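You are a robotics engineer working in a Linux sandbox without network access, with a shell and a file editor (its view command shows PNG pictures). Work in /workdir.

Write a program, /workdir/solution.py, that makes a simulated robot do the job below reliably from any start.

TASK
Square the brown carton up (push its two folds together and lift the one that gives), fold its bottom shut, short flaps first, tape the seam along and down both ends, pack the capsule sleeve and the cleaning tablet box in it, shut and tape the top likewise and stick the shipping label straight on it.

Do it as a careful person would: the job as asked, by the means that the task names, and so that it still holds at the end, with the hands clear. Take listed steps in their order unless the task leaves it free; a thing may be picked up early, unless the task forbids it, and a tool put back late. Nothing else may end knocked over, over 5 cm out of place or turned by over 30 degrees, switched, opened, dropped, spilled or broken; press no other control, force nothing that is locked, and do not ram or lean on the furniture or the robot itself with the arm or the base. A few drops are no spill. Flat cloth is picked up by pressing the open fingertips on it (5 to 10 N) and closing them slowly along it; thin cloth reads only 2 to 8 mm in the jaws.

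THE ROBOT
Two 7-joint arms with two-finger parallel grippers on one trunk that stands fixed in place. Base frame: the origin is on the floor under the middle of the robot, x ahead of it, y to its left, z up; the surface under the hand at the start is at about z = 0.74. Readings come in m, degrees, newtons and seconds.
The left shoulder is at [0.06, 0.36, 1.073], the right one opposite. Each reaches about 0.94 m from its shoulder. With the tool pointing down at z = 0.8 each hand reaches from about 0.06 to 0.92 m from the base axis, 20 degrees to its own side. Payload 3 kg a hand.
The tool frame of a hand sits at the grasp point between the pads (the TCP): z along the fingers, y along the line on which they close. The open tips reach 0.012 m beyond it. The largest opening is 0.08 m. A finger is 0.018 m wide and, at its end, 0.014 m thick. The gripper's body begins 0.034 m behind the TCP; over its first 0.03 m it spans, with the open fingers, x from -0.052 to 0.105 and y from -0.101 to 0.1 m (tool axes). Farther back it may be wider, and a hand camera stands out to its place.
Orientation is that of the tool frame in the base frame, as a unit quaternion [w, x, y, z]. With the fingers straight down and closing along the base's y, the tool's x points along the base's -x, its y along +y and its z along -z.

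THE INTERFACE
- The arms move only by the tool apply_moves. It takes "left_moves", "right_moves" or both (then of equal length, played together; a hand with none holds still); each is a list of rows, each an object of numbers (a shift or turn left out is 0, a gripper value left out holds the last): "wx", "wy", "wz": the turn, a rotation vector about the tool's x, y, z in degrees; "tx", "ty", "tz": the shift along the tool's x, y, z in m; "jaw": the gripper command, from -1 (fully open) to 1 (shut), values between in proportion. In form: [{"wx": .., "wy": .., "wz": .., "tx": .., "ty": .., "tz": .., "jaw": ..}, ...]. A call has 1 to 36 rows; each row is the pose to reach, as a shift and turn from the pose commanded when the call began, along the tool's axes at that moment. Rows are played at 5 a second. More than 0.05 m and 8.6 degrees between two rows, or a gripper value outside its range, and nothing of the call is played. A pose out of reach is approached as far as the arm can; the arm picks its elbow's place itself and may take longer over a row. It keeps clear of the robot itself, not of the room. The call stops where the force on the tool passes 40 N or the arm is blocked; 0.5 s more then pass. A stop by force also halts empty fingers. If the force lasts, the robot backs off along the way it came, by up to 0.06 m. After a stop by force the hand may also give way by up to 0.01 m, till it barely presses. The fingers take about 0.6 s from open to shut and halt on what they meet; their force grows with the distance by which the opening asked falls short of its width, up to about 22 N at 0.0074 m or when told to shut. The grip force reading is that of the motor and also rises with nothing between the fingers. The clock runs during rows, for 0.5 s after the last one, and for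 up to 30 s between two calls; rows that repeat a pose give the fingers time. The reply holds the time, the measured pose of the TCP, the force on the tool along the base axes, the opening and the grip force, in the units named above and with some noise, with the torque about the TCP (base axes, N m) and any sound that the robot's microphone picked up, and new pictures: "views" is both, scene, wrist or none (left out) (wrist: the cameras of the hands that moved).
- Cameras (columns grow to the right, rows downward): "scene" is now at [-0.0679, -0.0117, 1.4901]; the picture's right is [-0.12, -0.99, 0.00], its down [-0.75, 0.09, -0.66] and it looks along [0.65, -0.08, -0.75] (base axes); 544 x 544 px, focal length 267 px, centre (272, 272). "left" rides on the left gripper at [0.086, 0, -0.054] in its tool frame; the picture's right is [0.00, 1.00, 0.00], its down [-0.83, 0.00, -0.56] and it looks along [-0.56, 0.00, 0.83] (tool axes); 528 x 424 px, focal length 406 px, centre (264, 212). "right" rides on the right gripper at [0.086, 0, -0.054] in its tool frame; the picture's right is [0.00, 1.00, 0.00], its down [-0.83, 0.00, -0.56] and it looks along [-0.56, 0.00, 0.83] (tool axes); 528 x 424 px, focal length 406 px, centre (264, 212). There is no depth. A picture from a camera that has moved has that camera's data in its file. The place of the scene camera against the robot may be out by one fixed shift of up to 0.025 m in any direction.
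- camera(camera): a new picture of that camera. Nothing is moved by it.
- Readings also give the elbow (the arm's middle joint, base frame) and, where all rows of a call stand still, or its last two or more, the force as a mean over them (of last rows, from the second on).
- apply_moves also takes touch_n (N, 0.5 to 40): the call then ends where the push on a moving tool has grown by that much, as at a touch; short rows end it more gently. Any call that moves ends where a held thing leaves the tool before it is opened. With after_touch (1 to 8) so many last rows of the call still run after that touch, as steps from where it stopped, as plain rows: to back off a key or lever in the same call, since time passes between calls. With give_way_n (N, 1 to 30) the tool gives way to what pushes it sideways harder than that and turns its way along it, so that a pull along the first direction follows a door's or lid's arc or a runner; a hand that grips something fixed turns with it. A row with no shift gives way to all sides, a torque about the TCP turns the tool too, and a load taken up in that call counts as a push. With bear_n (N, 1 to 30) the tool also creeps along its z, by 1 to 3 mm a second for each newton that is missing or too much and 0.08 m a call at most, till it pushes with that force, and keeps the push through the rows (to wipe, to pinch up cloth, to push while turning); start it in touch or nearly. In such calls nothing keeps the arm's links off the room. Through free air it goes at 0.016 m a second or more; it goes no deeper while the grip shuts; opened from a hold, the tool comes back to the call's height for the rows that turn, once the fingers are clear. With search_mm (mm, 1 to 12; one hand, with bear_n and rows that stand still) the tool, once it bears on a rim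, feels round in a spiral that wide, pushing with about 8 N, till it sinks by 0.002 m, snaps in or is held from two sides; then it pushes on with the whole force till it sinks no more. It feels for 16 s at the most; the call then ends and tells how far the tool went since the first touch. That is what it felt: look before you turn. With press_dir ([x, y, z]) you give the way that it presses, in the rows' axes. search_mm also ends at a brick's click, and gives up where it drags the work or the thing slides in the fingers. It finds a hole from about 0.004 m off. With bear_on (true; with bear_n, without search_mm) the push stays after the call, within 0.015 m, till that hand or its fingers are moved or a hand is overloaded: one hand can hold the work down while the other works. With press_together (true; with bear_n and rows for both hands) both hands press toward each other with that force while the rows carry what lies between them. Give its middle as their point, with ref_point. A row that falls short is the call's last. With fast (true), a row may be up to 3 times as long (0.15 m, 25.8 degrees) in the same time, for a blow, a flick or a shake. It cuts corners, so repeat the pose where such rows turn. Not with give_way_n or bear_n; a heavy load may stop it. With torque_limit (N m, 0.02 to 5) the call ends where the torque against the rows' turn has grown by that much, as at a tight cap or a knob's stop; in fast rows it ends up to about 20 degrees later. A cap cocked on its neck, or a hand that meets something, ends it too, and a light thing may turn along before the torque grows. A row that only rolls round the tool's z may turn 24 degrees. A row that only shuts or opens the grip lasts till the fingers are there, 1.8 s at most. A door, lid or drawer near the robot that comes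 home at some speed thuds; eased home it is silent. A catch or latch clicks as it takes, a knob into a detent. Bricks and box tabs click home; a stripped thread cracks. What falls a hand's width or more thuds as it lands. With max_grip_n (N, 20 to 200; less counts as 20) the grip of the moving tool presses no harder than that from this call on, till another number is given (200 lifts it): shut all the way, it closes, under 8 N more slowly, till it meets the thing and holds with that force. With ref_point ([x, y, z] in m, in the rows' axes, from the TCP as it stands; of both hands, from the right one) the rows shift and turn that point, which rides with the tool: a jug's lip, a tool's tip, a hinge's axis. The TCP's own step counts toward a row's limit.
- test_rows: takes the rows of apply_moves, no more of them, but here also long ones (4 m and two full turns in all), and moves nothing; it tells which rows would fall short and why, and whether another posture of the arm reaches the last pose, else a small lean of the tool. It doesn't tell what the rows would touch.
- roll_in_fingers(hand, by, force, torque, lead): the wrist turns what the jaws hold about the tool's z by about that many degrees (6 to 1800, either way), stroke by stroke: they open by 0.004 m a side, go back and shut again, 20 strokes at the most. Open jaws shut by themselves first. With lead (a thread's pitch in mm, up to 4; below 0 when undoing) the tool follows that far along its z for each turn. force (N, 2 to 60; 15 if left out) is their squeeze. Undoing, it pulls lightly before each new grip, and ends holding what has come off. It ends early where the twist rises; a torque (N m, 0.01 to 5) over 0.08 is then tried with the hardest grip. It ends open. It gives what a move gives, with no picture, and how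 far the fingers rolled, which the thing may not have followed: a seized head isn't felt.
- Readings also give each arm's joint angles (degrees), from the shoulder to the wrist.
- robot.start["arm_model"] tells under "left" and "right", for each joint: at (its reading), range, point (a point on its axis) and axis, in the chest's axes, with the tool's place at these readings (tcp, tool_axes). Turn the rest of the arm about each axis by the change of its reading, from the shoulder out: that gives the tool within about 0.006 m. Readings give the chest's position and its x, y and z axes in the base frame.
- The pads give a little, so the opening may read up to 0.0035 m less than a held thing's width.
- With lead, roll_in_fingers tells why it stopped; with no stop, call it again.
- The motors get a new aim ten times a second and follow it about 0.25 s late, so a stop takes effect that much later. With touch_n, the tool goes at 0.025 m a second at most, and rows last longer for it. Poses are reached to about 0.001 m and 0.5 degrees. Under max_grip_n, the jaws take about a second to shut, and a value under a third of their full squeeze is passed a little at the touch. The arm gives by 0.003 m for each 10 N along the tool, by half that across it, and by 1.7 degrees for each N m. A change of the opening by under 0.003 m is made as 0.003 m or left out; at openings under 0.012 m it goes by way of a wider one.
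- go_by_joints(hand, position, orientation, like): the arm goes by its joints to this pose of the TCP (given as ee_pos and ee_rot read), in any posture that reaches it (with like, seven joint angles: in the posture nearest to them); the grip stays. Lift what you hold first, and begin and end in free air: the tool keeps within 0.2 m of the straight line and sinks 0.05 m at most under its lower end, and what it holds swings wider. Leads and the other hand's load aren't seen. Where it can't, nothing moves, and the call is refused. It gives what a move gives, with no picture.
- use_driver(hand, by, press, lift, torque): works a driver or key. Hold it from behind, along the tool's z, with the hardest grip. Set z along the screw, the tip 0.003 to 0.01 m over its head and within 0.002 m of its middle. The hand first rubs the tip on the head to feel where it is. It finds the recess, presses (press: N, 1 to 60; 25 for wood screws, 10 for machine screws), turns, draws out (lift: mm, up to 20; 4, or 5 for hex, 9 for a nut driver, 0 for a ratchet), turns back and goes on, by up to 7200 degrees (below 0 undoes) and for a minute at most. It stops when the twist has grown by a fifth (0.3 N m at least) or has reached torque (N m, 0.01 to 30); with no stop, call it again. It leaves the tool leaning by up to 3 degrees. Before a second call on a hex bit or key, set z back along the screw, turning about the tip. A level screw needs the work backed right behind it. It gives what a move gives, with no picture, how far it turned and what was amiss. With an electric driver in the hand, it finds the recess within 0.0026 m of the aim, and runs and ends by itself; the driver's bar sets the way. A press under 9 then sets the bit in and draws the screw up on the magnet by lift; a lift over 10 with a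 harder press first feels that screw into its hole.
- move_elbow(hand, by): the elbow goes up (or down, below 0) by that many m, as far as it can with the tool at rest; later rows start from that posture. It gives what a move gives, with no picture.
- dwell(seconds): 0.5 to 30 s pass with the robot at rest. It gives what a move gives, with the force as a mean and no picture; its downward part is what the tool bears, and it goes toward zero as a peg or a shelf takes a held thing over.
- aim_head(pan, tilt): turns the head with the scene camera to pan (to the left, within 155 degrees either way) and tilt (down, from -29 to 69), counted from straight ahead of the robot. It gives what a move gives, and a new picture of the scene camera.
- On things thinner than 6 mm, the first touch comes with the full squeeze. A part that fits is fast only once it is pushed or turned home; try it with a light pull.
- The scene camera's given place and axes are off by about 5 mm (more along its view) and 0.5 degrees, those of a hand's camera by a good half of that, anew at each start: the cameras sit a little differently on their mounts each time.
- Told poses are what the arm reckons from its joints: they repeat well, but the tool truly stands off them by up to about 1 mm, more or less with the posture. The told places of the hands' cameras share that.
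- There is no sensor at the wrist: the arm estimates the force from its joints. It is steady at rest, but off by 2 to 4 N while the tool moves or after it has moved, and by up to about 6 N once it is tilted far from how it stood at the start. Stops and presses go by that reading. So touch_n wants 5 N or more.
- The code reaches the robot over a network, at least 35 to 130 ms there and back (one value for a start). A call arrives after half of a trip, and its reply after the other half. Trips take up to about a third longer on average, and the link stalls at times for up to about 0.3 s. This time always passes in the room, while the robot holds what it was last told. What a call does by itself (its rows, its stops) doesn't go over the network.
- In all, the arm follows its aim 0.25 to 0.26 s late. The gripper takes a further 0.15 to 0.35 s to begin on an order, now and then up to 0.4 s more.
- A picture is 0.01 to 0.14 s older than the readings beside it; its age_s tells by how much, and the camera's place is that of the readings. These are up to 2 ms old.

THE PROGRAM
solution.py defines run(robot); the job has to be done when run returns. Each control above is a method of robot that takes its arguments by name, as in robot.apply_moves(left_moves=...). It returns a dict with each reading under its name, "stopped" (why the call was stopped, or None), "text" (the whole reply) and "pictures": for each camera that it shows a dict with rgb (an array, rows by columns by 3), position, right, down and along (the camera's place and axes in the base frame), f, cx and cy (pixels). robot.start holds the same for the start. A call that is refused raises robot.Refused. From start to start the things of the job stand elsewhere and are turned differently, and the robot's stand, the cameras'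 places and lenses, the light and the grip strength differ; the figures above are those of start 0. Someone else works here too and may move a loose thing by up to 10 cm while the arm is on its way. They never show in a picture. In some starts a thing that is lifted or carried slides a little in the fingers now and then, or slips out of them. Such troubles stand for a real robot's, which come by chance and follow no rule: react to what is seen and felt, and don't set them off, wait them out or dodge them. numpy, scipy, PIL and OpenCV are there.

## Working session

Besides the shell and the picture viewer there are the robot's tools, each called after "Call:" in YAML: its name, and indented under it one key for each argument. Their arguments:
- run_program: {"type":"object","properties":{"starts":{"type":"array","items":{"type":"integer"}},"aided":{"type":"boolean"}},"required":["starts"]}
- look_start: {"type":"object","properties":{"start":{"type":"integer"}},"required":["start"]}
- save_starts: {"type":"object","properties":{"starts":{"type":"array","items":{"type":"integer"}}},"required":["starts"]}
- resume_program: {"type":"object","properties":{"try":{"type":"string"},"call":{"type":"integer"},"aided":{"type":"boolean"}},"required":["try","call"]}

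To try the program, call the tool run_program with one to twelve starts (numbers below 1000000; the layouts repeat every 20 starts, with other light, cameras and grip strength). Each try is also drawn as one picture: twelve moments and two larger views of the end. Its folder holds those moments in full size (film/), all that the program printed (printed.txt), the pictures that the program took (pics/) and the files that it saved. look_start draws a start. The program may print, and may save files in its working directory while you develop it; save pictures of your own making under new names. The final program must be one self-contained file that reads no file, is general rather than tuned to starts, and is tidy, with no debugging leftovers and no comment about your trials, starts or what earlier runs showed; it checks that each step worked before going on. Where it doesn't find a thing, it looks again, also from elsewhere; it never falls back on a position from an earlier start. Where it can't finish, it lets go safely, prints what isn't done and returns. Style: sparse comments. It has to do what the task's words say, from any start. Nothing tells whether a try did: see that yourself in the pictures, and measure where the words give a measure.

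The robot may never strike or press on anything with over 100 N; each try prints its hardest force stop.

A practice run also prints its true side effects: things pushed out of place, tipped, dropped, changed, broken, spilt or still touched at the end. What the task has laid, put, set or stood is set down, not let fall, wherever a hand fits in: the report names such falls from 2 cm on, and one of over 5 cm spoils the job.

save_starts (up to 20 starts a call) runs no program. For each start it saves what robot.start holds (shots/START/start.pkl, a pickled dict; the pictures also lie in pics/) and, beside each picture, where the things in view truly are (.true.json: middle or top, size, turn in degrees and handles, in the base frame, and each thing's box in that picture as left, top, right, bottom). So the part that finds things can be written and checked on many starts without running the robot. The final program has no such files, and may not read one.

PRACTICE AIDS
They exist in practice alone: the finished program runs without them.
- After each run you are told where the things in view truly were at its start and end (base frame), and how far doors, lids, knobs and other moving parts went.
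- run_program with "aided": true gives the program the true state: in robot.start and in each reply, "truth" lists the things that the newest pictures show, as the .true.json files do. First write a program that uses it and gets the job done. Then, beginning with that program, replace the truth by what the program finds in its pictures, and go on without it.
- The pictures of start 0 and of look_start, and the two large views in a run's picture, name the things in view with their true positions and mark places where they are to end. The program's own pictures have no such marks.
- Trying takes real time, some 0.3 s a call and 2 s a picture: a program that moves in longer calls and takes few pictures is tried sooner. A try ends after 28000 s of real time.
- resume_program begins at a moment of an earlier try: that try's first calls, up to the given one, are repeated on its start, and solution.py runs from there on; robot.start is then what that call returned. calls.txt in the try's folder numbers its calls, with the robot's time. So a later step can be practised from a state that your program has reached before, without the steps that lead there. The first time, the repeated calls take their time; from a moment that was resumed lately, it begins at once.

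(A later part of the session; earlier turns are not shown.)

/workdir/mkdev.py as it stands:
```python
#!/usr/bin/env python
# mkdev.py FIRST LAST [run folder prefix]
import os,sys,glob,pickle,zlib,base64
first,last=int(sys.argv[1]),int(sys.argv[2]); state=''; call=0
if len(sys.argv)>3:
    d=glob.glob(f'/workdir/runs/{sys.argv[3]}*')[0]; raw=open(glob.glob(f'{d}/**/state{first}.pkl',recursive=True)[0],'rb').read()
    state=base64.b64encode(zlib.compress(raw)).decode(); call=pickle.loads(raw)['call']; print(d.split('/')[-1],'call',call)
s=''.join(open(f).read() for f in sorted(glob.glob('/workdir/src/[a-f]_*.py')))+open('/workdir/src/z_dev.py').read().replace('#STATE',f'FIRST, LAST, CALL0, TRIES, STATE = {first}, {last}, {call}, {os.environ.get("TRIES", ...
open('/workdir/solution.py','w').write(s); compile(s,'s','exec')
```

Call:
resume_program:
  try: "085_start9"
  call: 233
  aided: true

```text
start 9: the program ran to its end; ended at 718 s after 16 calls; force stops 0; side effects: capsule sleeve was let fall 2 cm into its place; cleaning tablet box was let fall 3 cm into its place; picture: runs/092_start9/film.png
truly, at the start (base frame, m): capsule sleeve middle [0.553, -0.036, 0.76], turned -96.0 degrees; brown carton inside top [0.35, -0.05, 0.813], turned -90.0 degrees; cleaning tablet box middle [0.594, -0.161, 0.757], turned -174.0 degrees; shipping label middle [0.545, 0.21, 0.815], turned -90.0 degrees; label feeder middle [0.571, 0.21, 0.777], turned -90.0 degrees; leaflet middle [0.769, -0.12, 0.873], turned -90.0 degrees; long dark post middle [0.565, 0.405, 0.832], turned -90.0 degrees; brown carton back top flap middle [0.481, -0.19, 0.751], turned to 0.0 degrees (shut 90.0, open 0.0); long dark post middle [0.565, 0.455, 0.832], turned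 -90.0 degrees; red tape gun middle [0.459, -0.426, 0.769], turned 10.0 degrees; brown carton back wall middle [0.395, -0.19, 0.751], turned to 178.0 degrees (shut 90.0, open 0.0); brown carton left top flap middle [0.477, -0.02, 0.748], turned to 0.0 degrees (shut 90.0, open 0.0); short pale post middle [0.565, 0.505, 0.818], turned -90.0 degrees; brown carton left wall middle [0.395, -0.02, 0.748], turned to 2.0 degrees (shut 90.0, open 0.0); post rack middle [0.565, 0.48, 0.758], turned -90.0 degrees; brass thumb nut middle [0.485, 0.465, 0.75], turned -90.0 degrees
truly, at the end (base frame, m): brown carton middle [0.502, -0.089, 0.792], turned -84.0 degrees; capsule sleeve middle [0.459, -0.094, 0.767], turned -86.0 degrees; shipping label middle [0.545, 0.21, 0.815], turned -90.0 degrees; brown carton back top flap middle [0.383, -0.101, 0.869], turned to 42.8 degrees (shut 90.0, open 0.0); brown carton front top flap middle [0.478, -0.091, 0.87], turned to 42.1 degrees (shut 90.0, open 0.0); brown carton left top flap middle [0.424, -0.03, 0.842], turned to 86.0 degrees (shut 90.0, open 0.0); brown carton right top flap middle [0.438, -0.162, 0.842], turned to 86.0 degrees (shut 90.0, open 0.0); red tape gun middle [0.461, -0.426, 0.769], turned 11.0 degrees; brown carton back wall middle [0.359, -0.104, 0.792], turned to 90.1 degrees (shut 90.0, open 0.0); brown carton left wall middle [0.42, 0.005, 0.792], turned to 89.9 degrees (shut 90.0, open 0.0); folded orange t-shirt middle [0.472, -0.635, 0.791], turned -90.0 degrees; folded orange t-shirt middle [0.472, -0.64, 0.771], turned -89.0 degrees; brown carton right wall middle [0.441, -0.198, 0.792], turned to 89.9 degrees (shut 90.0, open 0.0); folded orange t-shirt middle [0.471, -0.633, 0.75], turned -91.0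 degrees; brown carton front bottom flap middle [0.467, -0.092, 0.742], turned to 90.1 degrees (shut 90.0, open 0.0); brown carton right bottom flap middle [0.438, -0.162, 0.745], turned to 89.7 degrees (shut 90.0, open 0.0)
truly, parts that move: brown carton back top flap turns from 90 (shut) to 0 (open) degrees: 0 at the start, -63.6 to 88.2 on the way, 42.8 at the end; brown carton back wall turns from 90 (shut) to 0 (open) degrees: 178 at the start, 90.1 to 178 on the way, 90.1 at the end; brown carton left top flap turns from 90 (shut) to 0 (open) degrees: 0 at the start, 0 to 89.5 on the way, 86 at the end; brown carton left wall turns from 90 (shut) to 0 (open) degrees: 2 at the start, 2 to 89.9 on the way, 89.9 at the end; brown carton right top flap turns from 90 (shut) to 0 (open) degrees: 82.2 at the start, 82.2 to 89.6 on the way, 86 at the end; brown carton front top flap turns from 90 (shut) to 0 (open) degrees: -63.6 at the start, -63.6 to 87.6 on the way, 42.1 at the end; brown carton right wall turns from 90 (shut) to 0 (open) degrees: 87.4 at the start, 87.4 to 89.9 on the way, 89.9 at the end; brown carton left bottom flap turns from 90 (shut) to 0 (open) degrees: 89.8 at the start, 89.7 to 89.8 on the way, 89.7 at the end
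13 fold the top's long flap t0 c233
  bent [-4 2 5] [0 0 7]
  car 0.430 -0.095 [6.3] m0.90 err -1 1 0.2 bt43 bw90 lt86 lw90
END 14
```

```bash
cd /workdir && ./mkdev.py 0 17
```

```text
(no output)
```

Call:
run_program:
  starts: [102,103,106,112]
  aided: true

```text
start 102: the program ran to its end; ended at 848 s after 306 calls; force stops 0; side effects: capsule sleeve was let fall 2 cm into its place; cleaning tablet box was let fall 3 cm into its place; picture: runs/093_start102/film.png
truly, at the start (base frame, m): capsule sleeve middle [0.585, -0.047, 0.76], turned -64.0 degrees; brown carton inside top [0.355, -0.203, 0.813], turned -83.0 degrees; cleaning tablet box middle [0.607, -0.299, 0.757], turned 63.0 degrees; shipping label middle [0.427, 0.176, 0.815], turned -120.0 degrees; brown carton back top flap middle [0.501, -0.326, 0.751], turned to 0.0 degrees (shut 90.0, open 0.0); brown carton back wall middle [0.416, -0.336, 0.751], turned to 178.0 degrees (shut 90.0, open 0.0); red tape gun middle [0.455, -0.5, 0.769], turned -1.0 degrees; label feeder middle [0.449, 0.163, 0.777], turned -120.0 degrees; brown carton back bottom flap middle [0.33, -0.347, 0.751], turned to 0.0 degrees (shut 90.0, open 0.0); brown carton left top flap middle [0.477, -0.158, 0.748], turned to 0.0 degrees (shut 90.0, open 0.0); brown carton front top flap middle [0.485, -0.187, 0.742], turned to 0.0 degrees (shut 90.0, open 0.0); brown carton left wall middle [0.395, -0.168, 0.748], turned to 2.0 degrees (shut 90.0, open 0.0); long dark post middle [0.565, 0.305, 0.832], turned -90.0 degrees; brown carton front bottom flap middle [0.313, -0.208, 0.742], turned to 0.0 degrees (shut 90.0, open 0.0); leaflet middle [0.783, -0.169, 0.873], turned -86.0 degrees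; brown carton left bottom flap middle [0.313, -0.178, 0.748], turned to 0.0 degrees (shut 90.0, open 0.0)
truly, at the end (base frame, m): brown carton middle [0.517, -0.177, 0.792], turned -90.0 degrees; shipping label middle [0.427, 0.176, 0.815], turned -120.0 degrees; brown carton back top flap middle [0.409, -0.177, 0.843], turned to 90.3 degrees (shut 90.0, open 0.0); brown carton right top flap middle [0.445, -0.243, 0.839], turned to 90.0 degrees (shut 90.0, open 0.0); brown carton front top flap middle [0.481, -0.177, 0.843], turned to 90.3 degrees (shut 90.0, open 0.0); brown carton back wall middle [0.373, -0.177, 0.792], turned to 90.2 degrees (shut 90.0, open 0.0); brown carton right wall middle [0.445, -0.279, 0.792], turned to 89.8 degrees (shut 90.0, open 0.0); small carafe middle [0.395, 0.565, 0.774], turned -90.0 degrees; brown carton left wall middle [0.445, -0.075, 0.792], turned to 89.8 degrees (shut 90.0, open 0.0); short pale post middle [0.565, 0.455, 0.818], turned -90.0 degrees; short pale post middle [0.565, 0.405, 0.818], turned -90.0 degrees; slate tower foot middle [0.5, 0.61, 0.753], turned -90.0 degrees; long dark post middle [0.565, 0.355, 0.832], turned -90.0 degrees; cork coaster middle [0.395, 0.655, 0.745], turned -90.0 degrees; pale shelf middle [0.37, 0.42, 0.745], turned -90.0 degrees; long dark post middle [0.565, 0.305, 0.832], turned -90.0 degrees
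truly, parts that move: brown carton back top flap turns from 90 (shut) to 0 (open) degrees: 0 at the start, -111.1 to 90.3 on the way, 90.3 at the end; brown carton back wall turns from 90 (shut) to 0 (open) degrees: 178 at the start, 47.7 to 178 on the way, 90.2 at the end; brown carton back bottom flap turns from 90 (shut) to 0 (open) degrees: 0 at the start, 0 to 90.4 on the way, 90 at the end; brown carton left top flap turns from 90 (shut) to 0 (open) degrees: 0 at the start, -1.1 to 135.3 on the way, 90 at the end; brown carton front top flap turns from 90 (shut) to 0 (open) degrees: 0 at the start, -111.7 to 90.3 on the way, 90.3 at the end; brown carton left wall turns from 90 (shut) to 0 (open) degrees: 2 at the start, 2 to 132.3 on the way, 89.8 at the end; brown carton front bottom flap turns from 90 (shut) to 0 (open) degrees: 0 at the start, 0 to 90.4 on the way, 90 at the end; brown carton left bottom flap turns from 90 (shut) to 0 (open) degrees: 0 at the start, 0 to 150.4 on the way, 89.7 at the end
  SLID 194 cap [45. -0. 42.] [51. -1. 31.] -88.0 17
  SLID 195 cap [51. -1. 31.] [48.  1. 53.] -87.0 0
  SLID 210 tab [27.  1. 31.] [13. -4. 55.] -96.0 0
  ! 288 right hand out of reach, approached as far as the arm can: row 1 (row 1: joint 5, 6 at its end (1 is at the shoulder); short by 0.009 m and 0.0 degrees)
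FAILED 15 c288 ['stick_label', 'take_label', 'enter', 'move_all', 'play'] the right arm fell short
  ! 305 right hand out of reach, approached as far as the arm can: row 1 (row 1: joint 5, 6 at its end (1 is at the shoulder); short by 0.006 m and 0.0 degrees)
FAILED 15 c305 ['stick_label', 'take_label', 'enter', 'move_all', 'play'] the right arm fell short

start 103: the program ran to its end; ended at 49 s after 23 calls; force stops 0; side effects: order label feed is still touched; picture: runs/093_start103/film.png
truly, at the start (base frame, m): brown carton middle [0.47, 0.075, 0.742], turned -117.0 degrees; capsule sleeve middle [0.656, 0.066, 0.76], turned 103.0 degrees; brown carton inside top [0.43, 0.095, 0.813], turned -117.0 degrees; cleaning tablet box middle [0.574, -0.223, 0.757], turned -79.0 degrees; shipping label middle [0.632, 0.252, 0.815], turned -71.0 degrees; brown carton back top flap middle [0.484, -0.089, 0.751], turned to 0.0 degrees (shut 90.0, open 0.0); long dark post middle [0.615, 0.455, 0.832], turned -90.0 degrees; brown carton back wall middle [0.407, -0.05, 0.751], turned to 178.0 degrees (shut 90.0, open 0.0); brown carton front top flap middle [0.547, 0.036, 0.742], turned to 0.0 degrees (shut 90.0, open 0.0); long dark post middle [0.615, 0.505, 0.832], turned -90.0 degrees; brown carton left top flap middle [0.557, 0.065, 0.748], turned to 0.0 degrees (shut 90.0, open 0.0); label feeder middle [0.657, 0.261, 0.777], turned -71.0 degrees; brown carton back bottom flap middle [0.33, -0.011, 0.751], turned to 0.0 degrees (shut 90.0, open 0.0); brown carton left wall middle [0.483, 0.102, 0.748], turned to 2.0 degrees (shut 90.0, open 0.0); brass thumb nut middle [0.535, 0.46, 0.75], turned -90.0 degrees; leaflet middle [0.825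, -0.147, 0.873], turned -86.0 degrees
truly, at the end (base frame, m): brown carton middle [0.47, 0.075, 0.742], turned -117.0 degrees; capsule sleeve middle [0.656, 0.066, 0.76], turned 103.0 degrees; brown carton inside top [0.43, 0.095, 0.813], turned -117.0 degrees; cleaning tablet box middle [0.574, -0.223, 0.757], turned -79.0 degrees; shipping label middle [0.632, 0.252, 0.815], turned -71.0 degrees; brown carton left top flap middle [0.557, 0.065, 0.748], turned to 0.0 degrees (shut 90.0, open 0.0); label feeder middle [0.657, 0.261, 0.777], turned -71.0 degrees; brown carton front top flap middle [0.547, 0.036, 0.742], turned to 0.0 degrees (shut 90.0, open 0.0); brown carton left wall middle [0.483, 0.102, 0.748], turned to 2.0 degrees (shut 90.0, open 0.0); brown carton left bottom flap middle [0.41, 0.139, 0.748], turned to 0.0 degrees (shut 90.0, open 0.0); brown carton front bottom flap middle [0.393, 0.114, 0.742], turned to 0.0 degrees (shut 90.0, open 0.0); brown carton back top flap middle [0.484, -0.089, 0.751], turned to 0.0 degrees (shut 90.0, open 0.0); brown carton back wall middle [0.407, -0.05, 0.751], turned to 178.0 degrees (shut 90.0, open 0.0); leaflet middle [0.825, -0.147, 0.873], turned -86.0 degrees; folded orange t-shirt middle [0.521, -0.585, 0.791], turned -90.0 degrees; long dark post middle [0.615, 0.455, 0.832], turned -90.0 degrees
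truly, parts that move: brown carton back top flap turns from 90 (shut) to 0 (open) degrees: 0 at the start, 0 to 0 on the way, 0 at the end; brown carton back wall turns from 90 (shut) to 0 (open) degrees: 178 at the start, 178 to 178 on the way, 178 at the end; brown carton front top flap turns from 90 (shut) to 0 (open) degrees: 0 at the start, 0 to 0 on the way, 0 at the end; brown carton left top flap turns from 90 (shut) to 0 (open) degrees: 0 at the start, 0 to 0 on the way, 0 at the end; brown carton back bottom flap turns from 90 (shut) to 0 (open) degrees: 0 at the start, 0 to 0 on the way, 0 at the end; brown carton left wall turns from 90 (shut) to 0 (open) degrees: 2 at the start, 2 to 2 on the way, 2 at the end; brown carton left bottom flap turns from 90 (shut) to 0 (open) degrees: 0 at the start, 0 to 0 on the way, 0 at the end; brown carton front bottom flap turns from 90 (shut) to 0 (open) degrees: 0 at the start, 0 to 0 on the way, 0 at the end
FAILED 1 c14 ['make_room', 'park', 'take_goods', 'lower'] the left hand met something
FAILED 1 c22 ['make_room', 'park', 'take_goods', 'lower'] the left hand met something

start 106: the program ran to its end; ended at 145 s after 72 calls; force stops 0; side effects: none; picture: runs/093_start106/film.png
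truly, at the start (base frame, m): capsule sleeve middle [0.608, -0.056, 0.76], turned 70.0 degrees; brown carton inside top [0.355, -0.084, 0.813], turned -105.0 degrees; cleaning tablet box middle [0.575, -0.263, 0.757], turned -141.0 degrees; shipping label middle [0.416, 0.271, 0.815], turned -129.0 degrees; label feeder middle [0.437, 0.255, 0.777], turned -129.0 degrees; brown carton back top flap middle [0.444, -0.254, 0.751], turned to 0.0 degrees (shut 90.0, open 0.0); brown carton back wall middle [0.361, -0.231, 0.751], turned to 178.0 degrees (shut 90.0, open 0.0); brown carton left top flap middle [0.485, -0.089, 0.748], turned to 0.0 degrees (shut 90.0, open 0.0); brown carton back bottom flap middle [0.277, -0.208, 0.751], turned to 0.0 degrees (shut 90.0, open 0.0); brown carton left wall middle [0.406, -0.067, 0.748], turned to 2.0 degrees (shut 90.0, open 0.0); long dark post middle [0.565, 0.405, 0.832], turned -90.0 degrees; red tape gun middle [0.584, -0.427, 0.769], turned 0.0 degrees; brown carton front top flap middle [0.481, -0.119, 0.742], turned to 0.0 degrees (shut 90.0, open 0.0); leaflet middle [0.81, -0.038, 0.873], turned -94.0 degrees; brown carton left bottom flap middle [0.326, -0.045, 0.748], turned to 0.0 degrees (shut 90.0, open 0.0); long dark post middle [0.565, 0.455, 0.832], turned -90.0 degrees
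truly, at the end (base frame, m): brown carton middle [0.409, -0.065, 0.742], turned -86.0 degrees; capsule sleeve middle [0.599, 0.239, 0.76], turned 91.0 degrees; brown carton inside top [0.365, -0.068, 0.813], turned -86.0 degrees; cleaning tablet box middle [0.679, -0.56, 0.757], turned 151.0 degrees; shipping label middle [0.416, 0.271, 0.815], turned -129.0 degrees; brown carton right wall middle [0.421, -0.235, 0.744], turned to 2.0 degrees (shut 90.0, open 0.0); brown carton left wall middle [0.407, -0.035, 0.748], turned to 2.0 degrees (shut 90.0, open 0.0); brown carton back wall middle [0.419, -0.204, 0.751], turned to 178.0 degrees (shut 90.0, open 0.0); brown carton right bottom flap middle [0.339, -0.24, 0.744], turned to -0.0 degrees (shut 90.0, open 0.0); brown carton left top flap middle [0.489, -0.029, 0.748], turned to 0.0 degrees (shut 90.0, open 0.0); brown carton left bottom flap middle [0.325, -0.04, 0.748], turned to 0.0 degrees (shut 90.0, open 0.0); brown carton back top flap middle [0.505, -0.199, 0.751], turned to 0.0 degrees (shut 90.0, open 0.0); brown carton back bottom flap middle [0.333, -0.21, 0.751], turned to 0.0 degrees (shut 90.0, open 0.0); brown carton front top flap middle [0.495, -0.059, 0.742], turned to 0.0 degrees (shut 90.0, open 0.0); brown carton front bottom flap middle [0.323, -0.071, 0.742], turned to 0.0 degrees (shut 90.0, open 0.0); label feeder middle [0.437, 0.255, 0.777], turned -129.0 degrees
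truly, parts that move: brown carton back top flap turns from 90 (shut) to 0 (open) degrees: 0 at the start, 0 to 0 on the way, 0 at the end; brown carton back wall turns from 90 (shut) to 0 (open) degrees: 178 at the start, 178 to 178 on the way, 178 at the end; brown carton left top flap turns from 90 (shut) to 0 (open) degrees: 0 at the start, 0 to 0 on the way, 0 at the end; brown carton back bottom flap turns from 90 (shut) to 0 (open) degrees: 0 at the start, 0 to 0 on the way, 0 at the end; brown carton left wall turns from 90 (shut) to 0 (open) degrees: 2 at the start, 2 to 2 on the way, 2 at the end; brown carton front top flap turns from 90 (shut) to 0 (open) degrees: 0 at the start, 0 to 0 on the way, 0 at the end; brown carton left bottom flap turns from 90 (shut) to 0 (open) degrees: 0 at the start, 0 to 0 on the way, 0 at the end; brown carton front bottom flap turns from 90 (shut) to 0 (open) degrees: 0 at the start, 0 to 0 on the way, 0 at the end
  ! 32 right hand out of reach, approached as far as the arm can: row 8 (row 8: the arm is stretched; short by 0.005 m and 0.0 degrees)
  ! 33 right hand out of reach, approached as far as the arm can: row 1 (row 1: the arm is stretched; short by 0.009 m and 0.0 degrees)
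FAILED 2 c33 ['slide_carton', 'locate', 'look', 'alone', 'home', 'enter', 'move', 'move_all', 'play'] the right arm fell short
  ! 35 right hand out of reach, approached as far as the arm can: row 1 (row 1: the arm is stretched; short by 0.018 m and 0.0 degrees)
  ! 36 right hand out of reach, approached as far as the arm can: row 3 (row 3: the arm is stretched; short by 0.003 m and 0.0 degrees)
FAILED 3 c61 ['square', 'confirm'] the carton was moved
FAILED 3 c71 ['square', 'confirm'] the carton was moved

start 112: the program ran to its end; ended at 81 s after 39 calls; force stops 0; side effects: none; picture: runs/093_start112/film.png
truly, at the start (base frame, m): brown carton middle [0.491, 0.02, 0.742], turned -80.0 degrees; capsule sleeve middle [0.693, -0.049, 0.76], turned -76.0 degrees; brown carton inside top [0.447, 0.013, 0.813], turned -80.0 degrees; cleaning tablet box middle [0.695, -0.269, 0.757], turned 94.0 degrees; shipping label middle [0.661, 0.229, 0.815], turned -123.0 degrees; brown carton right top flap middle [0.601, -0.133, 0.744], turned to -0.0 degrees (shut 90.0, open 0.0); brown carton back top flap middle [0.6, -0.103, 0.751], turned to 0.0 degrees (shut 90.0, open 0.0); brown carton back wall middle [0.515, -0.118, 0.751], turned to 178.0 degrees (shut 90.0, open 0.0); red tape gun middle [0.616, -0.435, 0.769], turned -1.0 degrees; label feeder middle [0.683, 0.214, 0.777], turned -123.0 degrees; long dark post middle [0.665, 0.405, 0.832], turned -90.0 degrees; leaflet middle [0.853, -0.101, 0.873], turned -92.0 degrees; brown carton back bottom flap middle [0.43, -0.132, 0.751], turned to 0.0 degrees (shut 90.0, open 0.0); long dark post middle [0.665, 0.455, 0.832], turned -90.0 degrees; brown carton left top flap middle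 [0.567, 0.064, 0.748], turned to 0.0 degrees (shut 90.0, open 0.0); brown carton left wall middle [0.485, 0.05, 0.748], turned to 2.0 degrees (shut 90.0, open 0.0)
truly, at the end (base frame, m): brown carton middle [0.491, 0.02, 0.742], turned -80.0 degrees; capsule sleeve middle [0.693, -0.049, 0.76], turned -76.0 degrees; brown carton inside top [0.447, 0.013, 0.813], turned -80.0 degrees; cleaning tablet box middle [0.397, -0.4, 0.757], turned 60.0 degrees; brown carton right wall middle [0.52, -0.147, 0.744], turned to 2.0 degrees (shut 90.0, open 0.0); brown carton left wall middle [0.485, 0.05, 0.748], turned to 2.0 degrees (shut 90.0, open 0.0); brown carton back wall middle [0.515, -0.118, 0.751], turned to 178.0 degrees (shut 90.0, open 0.0); brown carton right top flap middle [0.601, -0.133, 0.744], turned to -0.0 degrees (shut 90.0, open 0.0); brown carton right bottom flap middle [0.439, -0.161, 0.744], turned to -0.0 degrees (shut 90.0, open 0.0); brown carton left bottom flap middle [0.404, 0.036, 0.748], turned to 0.0 degrees (shut 90.0, open 0.0); brown carton left top flap middle [0.567, 0.064, 0.748], turned to 0.0 degrees (shut 90.0, open 0.0); brown carton back top flap middle [0.6, -0.103, 0.751], turned to 0.0 degrees (shut 90.0, open 0.0); brown carton back bottom flap middle [0.43, -0.132, 0.751], turned to 0.0 degrees (shut 90.0, open 0.0); brown carton front bottom flap middle [0.406, 0.005, 0.742], turned to 0.0 degrees (shut 90.0, open 0.0); brown carton front top flap middle [0.576, 0.035, 0.742], turned to 0.0 degrees (shut 90.0, open 0.0); red tape gun middle [0.616, -0.435, 0.769], turned -1.0 degrees
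truly, parts that move: brown carton right top flap turns from 90 (shut) to 0 (open) degrees: -0 at the start, -0 to -0 on the way, -0 at the end; brown carton back top flap turns from 90 (shut) to 0 (open) degrees: 0 at the start, 0 to 0 on the way, 0 at the end; brown carton back wall turns from 90 (shut) to 0 (open) degrees: 178 at the start, 178 to 178 on the way, 178 at the end; brown carton back bottom flap turns from 90 (shut) to 0 (open) degrees: 0 at the start, 0 to 0 on the way, 0 at the end; brown carton left top flap turns from 90 (shut) to 0 (open) degrees: 0 at the start, 0 to 0 on the way, 0 at the end; brown carton left wall turns from 90 (shut) to 0 (open) degrees: 2 at the start, 2 to 2 on the way, 2 at the end; brown carton front top flap turns from 90 (shut) to 0 (open) degrees: 0 at the start, 0 to 0 on the way, 0 at the end; brown carton left bottom flap turns from 90 (shut) to 0 (open) degrees: 0 at the start, 0 to 0 on the way, 0 at the end
FAILED 3 c29 ['square', 'confirm'] the carton was moved
FAILED 3 c38 ['square', 'confirm'] the carton was moved
```

```bash
cd /workdir; for s in 103 106 112; do echo == $s; grep -v '^  J' runs/093_start$s/log.txt | cut -c1-170 | head -34; done; echo == 102; grep -n 'confirm\|grip\|table\|packed\|take\|peel' runs/093_start102/log.txt | cut -c1-120; tail -14 runs/093_start102/log.txt | cut -c1-250
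```

```text
== 103
0 look the table over t0 c0
  lens 0.8129 [-0.188 -0.197] 0.9888 [ 0 -1 2]
  lens 1.0637 [-0.272 0.141] 0.9802 [ 2 1 -3]
  edge 0.280 bench [ 0.42 -0.07 -5.  ] flat [0.43 0.03 0.  ]
1 make room t9 c8
  cap 0.655 0.067 [-76.6] m0.87 err -1 1 0.4 
  take left [  0.65   0.07 -76.62] -14 0.0278 [   0.42    0.38 -180.  ]
  confirm cap [-1 -2 0] 0.9457
  ! 14 stopped in row 10 (left hand): the force on the tool changed by as much as was asked; the commanded 
FAILED 1 c14 ['make_room', 'park', 'take_goods', 'lower'] the left hand met something
[(array([0.645, 0.125, 0.804]), [9.7, 38.0, 7.6, 107.5, 42.6, 40.4, 88.1]), (array([ 0.38, -0.46,  1.06]), [-2.2, -39.3, -14.2, 155.6, -10.1, 63.4, -8.7])]
  cap 0.655 0.066 [-77.] m0.87 err -1 0 0.0 
  take left [  0.65   0.07 -77.  ] -14 0.0287 [   0.42    0.38 -180.  ]
  confirm cap [-1 -2 0] 0.9455
  ! 22 stopped in row 11 (left hand): the force on the tool changed by as much as was asked; the commanded 
FAILED 1 c22 ['make_room', 'park', 'take_goods', 'lower'] the left hand met something
[(array([0.646, 0.125, 0.804]), [15.9, 38.1, 0.7, 106.5, 47.3, 43.3, 85.6]), (array([ 0.38, -0.46,  1.06]), [-2.2, -39.3, -14.2, 155.6, -10.1, 63.4, -8.7])]
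== 106
0 look the table over t0 c0
  lens 0.7812 [-0.066 0.075] 0.9905 [1 3 6]
  lens 1.0150 [-0.141 -0.141] 0.9815 [-4 1 4]
  edge 0.232 bench [ 0.43 -0.12 -2.  ] flat [ 0.415 -0.135  5.   ]
1 make room t9 c8
  cap 0.609 -0.056 [69.7] m0.90 err 1 -0 -0.3 
  take left [ 0.61 -0.06 69.72] 0 0.0017 [ 0.6   0.24 90.  ]
  confirm cap [0. 0. 0.] 0.9805
  grip 0.0393 17.0000
  tab 0.575 -0.263 [38.8] m0.99 err 0 0 -0.2 
  take right [  0.58  -0.26 218.75] 0 0.0056 [  0.68  -0.56 150.  ]
  confirm tab [0.  0.75 0.375] 0.9038
  grip 0.0442 17.6000
  ! 32 right hand out of reach, approached as far as the arm can: row 8 (row 8: the arm is stretched; short by 0.005 m and 0.0 degrees)
2 lay the carton ready t71 c32
  ! 33 right hand out of reach, approached as far as the arm can: row 1 (row 1: the arm is stretched; short by 0.009 m and 0.0 degrees)
FAILED 2 c33 ['slide_carton', 'locate', 'look', 'alone', 'home', 'enter', 'move', 'move_all', 'play'] the right arm fell short
[(array([0.38, 0.36, 1.06]), [1.9, -41.5, -1.7, 157.9, -1.5, 63.7, 1.2]), (array([ 0.71 , -0.579,  1.004]), [-19.4, 63.0, -2.9, 26.8, 7.4, 117.7, 10.3])]
  ! 35 right hand out of reach, approached as far as the arm can: row 1 (row 1: the arm is stretched; short by 0.018 m and 0.0 degrees)
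  ! 36 right hand out of reach, approached as far as the arm can: row 3 (row 3: the arm is stretched; short by 0.003 m and 0.0 degrees)
  car 0.380 -0.164 [-15.1] m0.96 err 0 -1 0.6 bb0 bt0 bw178 lb0 lt0 lw2
  confirm car [0. 0. 0.] 0.9998
  car 0.416 -0.136 [4.1] m0.95 err 1 -2 0.1 bb0 bt0 bw178 lb0 lt0 lw2
3 square the carton up t114 c57
  confirm car [27 -2 0] 0.7234
FAILED 3 c61 ['square', 'confirm'] the carton was moved
[(array([0.402, 0.056, 0.766]), [40.5, 24.1, 4.0, 144.7, 27.1, 6.8, -68.7]), (array([ 0.427, -0.297,  0.777]), [17.0, 15.6, -1.9, 154.7, 54.1, 12.7, -41.9])]
  confirm car [26 -2 -1] 0.7904
FAILED 3 c71 ['square', 'confirm'] the carton was moved
[(array([0.402, 0.056, 0.766]), [34.1, 24.2, 8.3, 145.6, 15.5, 5.4, -60.0]), (array([ 0.426, -0.297,  0.776]), [18.5, 15.7, -3.3, 154.7, 53.5, 13.2, -41.6])]
== 112
0 look the table over t0 c0
  lens 0.8239 [-0.009 0.281] 0.9815 [3 0 5]
  lens 0.8137 [0.169 0.347] 0.9810 [-3 3 -7]
  edge 0.330 bench [ 0.43 -0.1  -2.  ] flat [ 0.505 -0.051 10.25 ]
1 make room t9 c8
  tab 0.697 -0.268 [-85.8] m0.98 err 2 1 0.2 
  take right [  0.7   -0.27 -85.75] 14 0.0163 [   0.4   -0.4 -120. ]
  confirm tab [ 0.  -0.75  0.375] 0.9722
  grip 0.0468 22.3000
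  ! 18 stopped in row 5 (right hand): the force on the tool changed by as much as was asked; the commanded 
  SLID 19 tab [29.  2. 30.] [27.  2. 35.] 60.0 0
2 lay the carton ready t43 c20
  car 0.504 -0.050 [10.2] m0.96 err 1 -1 0.4 bb0 bt0 bw178 lb0 lt0 lw2
3 square the carton up t51 c25
  confirm car [22 0 0] 0.7685
FAILED 3 c29 ['square', 'confirm'] the carton was moved
[(array([0.469, 0.139, 0.766]), [29.2, 24.7, 2.0, 142.8, 28.3, 9.0, -76.8]), (array([ 0.533, -0.209,  0.776]), [9.3, 25.8, 8.0, 136.3, 21.4, 17.8, -14.0])]
  confirm car [25 0 0] 0.6932
FAILED 3 c38 ['square', 'confirm'] the carton was moved
[(array([0.469, 0.139, 0.766]), [30.4, 24.6, 1.0, 142.6, 31.1, 9.6, -78.8]), (array([ 0.532, -0.209,  0.776]), [9.9, 25.7, 7.3, 136.0, 21.1, 18.9, -13.8])]
== 102
1:0 look the table over t0 c0
7:  take right [  0.59  -0.05 -62.62] 0 0.0066 [   0.66   -0.58 -120.  ]
9:  confirm cap [-1 -1 -1] 0.9806
10:  grip 0.0393 16.8000
12:  take right [ 0.6  -0.3  63.28] 0 0.0324 [  0.68  -0.42 120.  ]
13:  confirm tab [ 0.75  0.75 -0.375] 0.9036
14:  grip 0.0443 17.4000
17:  confirm car [0. 0. 0.] 1.0000
20:  confirm car [9 0 0] 0.7765
21:  confirm car [-6 0 -3] 0.6977
23:  table 0.0009 stopped in row 14 (left hand): the force
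44:  confirm tap [-2 0 0] 0.8314
69:  take right [   0.66   -0.58 -120.28] 0 0.0004 
70:  confirm cap [0. 0. 0.] 0.9668
71:  grip 0.0393 17.7000
73:  packed [ 0.465 -0.134 0.819] None
76:11 pack the tablet box t555 c199
78:  take right [  0.68  -0.42 118.78] 0 0.0027 
79:  confirm tab [-0.75  0.75  0.375] 0.9497
80:  grip 0.0443 17.1000
81:  packed [ 0.42 -0.145 0.82 ] None
95:  confirm tap [2 0 0] 0.8080
106:  peel right 45
110:FAILED 15 c288 ['stick_label', 'take_label', 'enter', 'move_all', 'play'] the right arm fell short
116:  peel right 45
120:FAILED 15 c305 ['stick_label', 'take_label', 'enter', 'move_all', 'play'] the right arm fell short
  J 287 r -32 -39 13 156 10 63 -26 > -40 -60 56 154 -148 -33 -68 low 0.98 lamp 0.23
  ! 288 right hand out of reach, approached as far as the arm can: row 1 (row 1: joint 5, 6 at its end (1 is at the shoulder); short by 0.009 m and 0.0 degrees)
FAILED 15 c288 ['stick_label', 'take_label', 'enter', 'move_all', 'play'] the right arm fell short
[(array([0.42, 0.54, 1.06]), [-21.4, -24.9, -5.0, 145.9, -2.4, 58.8, -24.7]), (array([ 0.361, -0.244,  1.029]), [-36.0, -52.3, 64.2, 147.5, -163.7, -32.9, -43.5])]
  J 292 r -36 -52 64 148 -164 -33 -44 > -16 -38 -2 156 -1 62 -16 low 0.98 lamp 0.22
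  J 295 l -10 -42 9 158 7 64 -6 > 38 -18 -7 139 12 68 23 low 1.04 lamp 0.11
  car 0.445 -0.176 [0.4] m0.95 err -0 1 0.4 bt90 bw90 lt90 lw90
  lab 0.426 0.177 [-29.6] m0.94 err -1 1 0.4 
  peel right 45
  J 301 l 32 -22 -12 146 7 67 14 > -22 -25 -5 146 -2 59 -25 low 1.01 lamp 0.09
  J 304 r -16 -38 -2 156 -1 62 -16 > -40 -60 56 154 -148 -33 -69 low 0.98 lamp 0.24
  ! 305 right hand out of reach, approached as far as the arm can: row 1 (row 1: joint 5, 6 at its end (1 is at the shoulder); short by 0.006 m and 0.0 degrees)
FAILED 15 c305 ['stick_label', 'take_label', 'enter', 'move_all', 'play'] the right arm fell short
[(array([0.42, 0.54, 1.06]), [-21.4, -24.9, -4.9, 145.8, -2.3, 58.9, -24.8]), (array([ 0.361, -0.241,  1.029]), [-35.8, -52.4, 64.6, 147.2, -163.8, -33.0, -43.2])]
```

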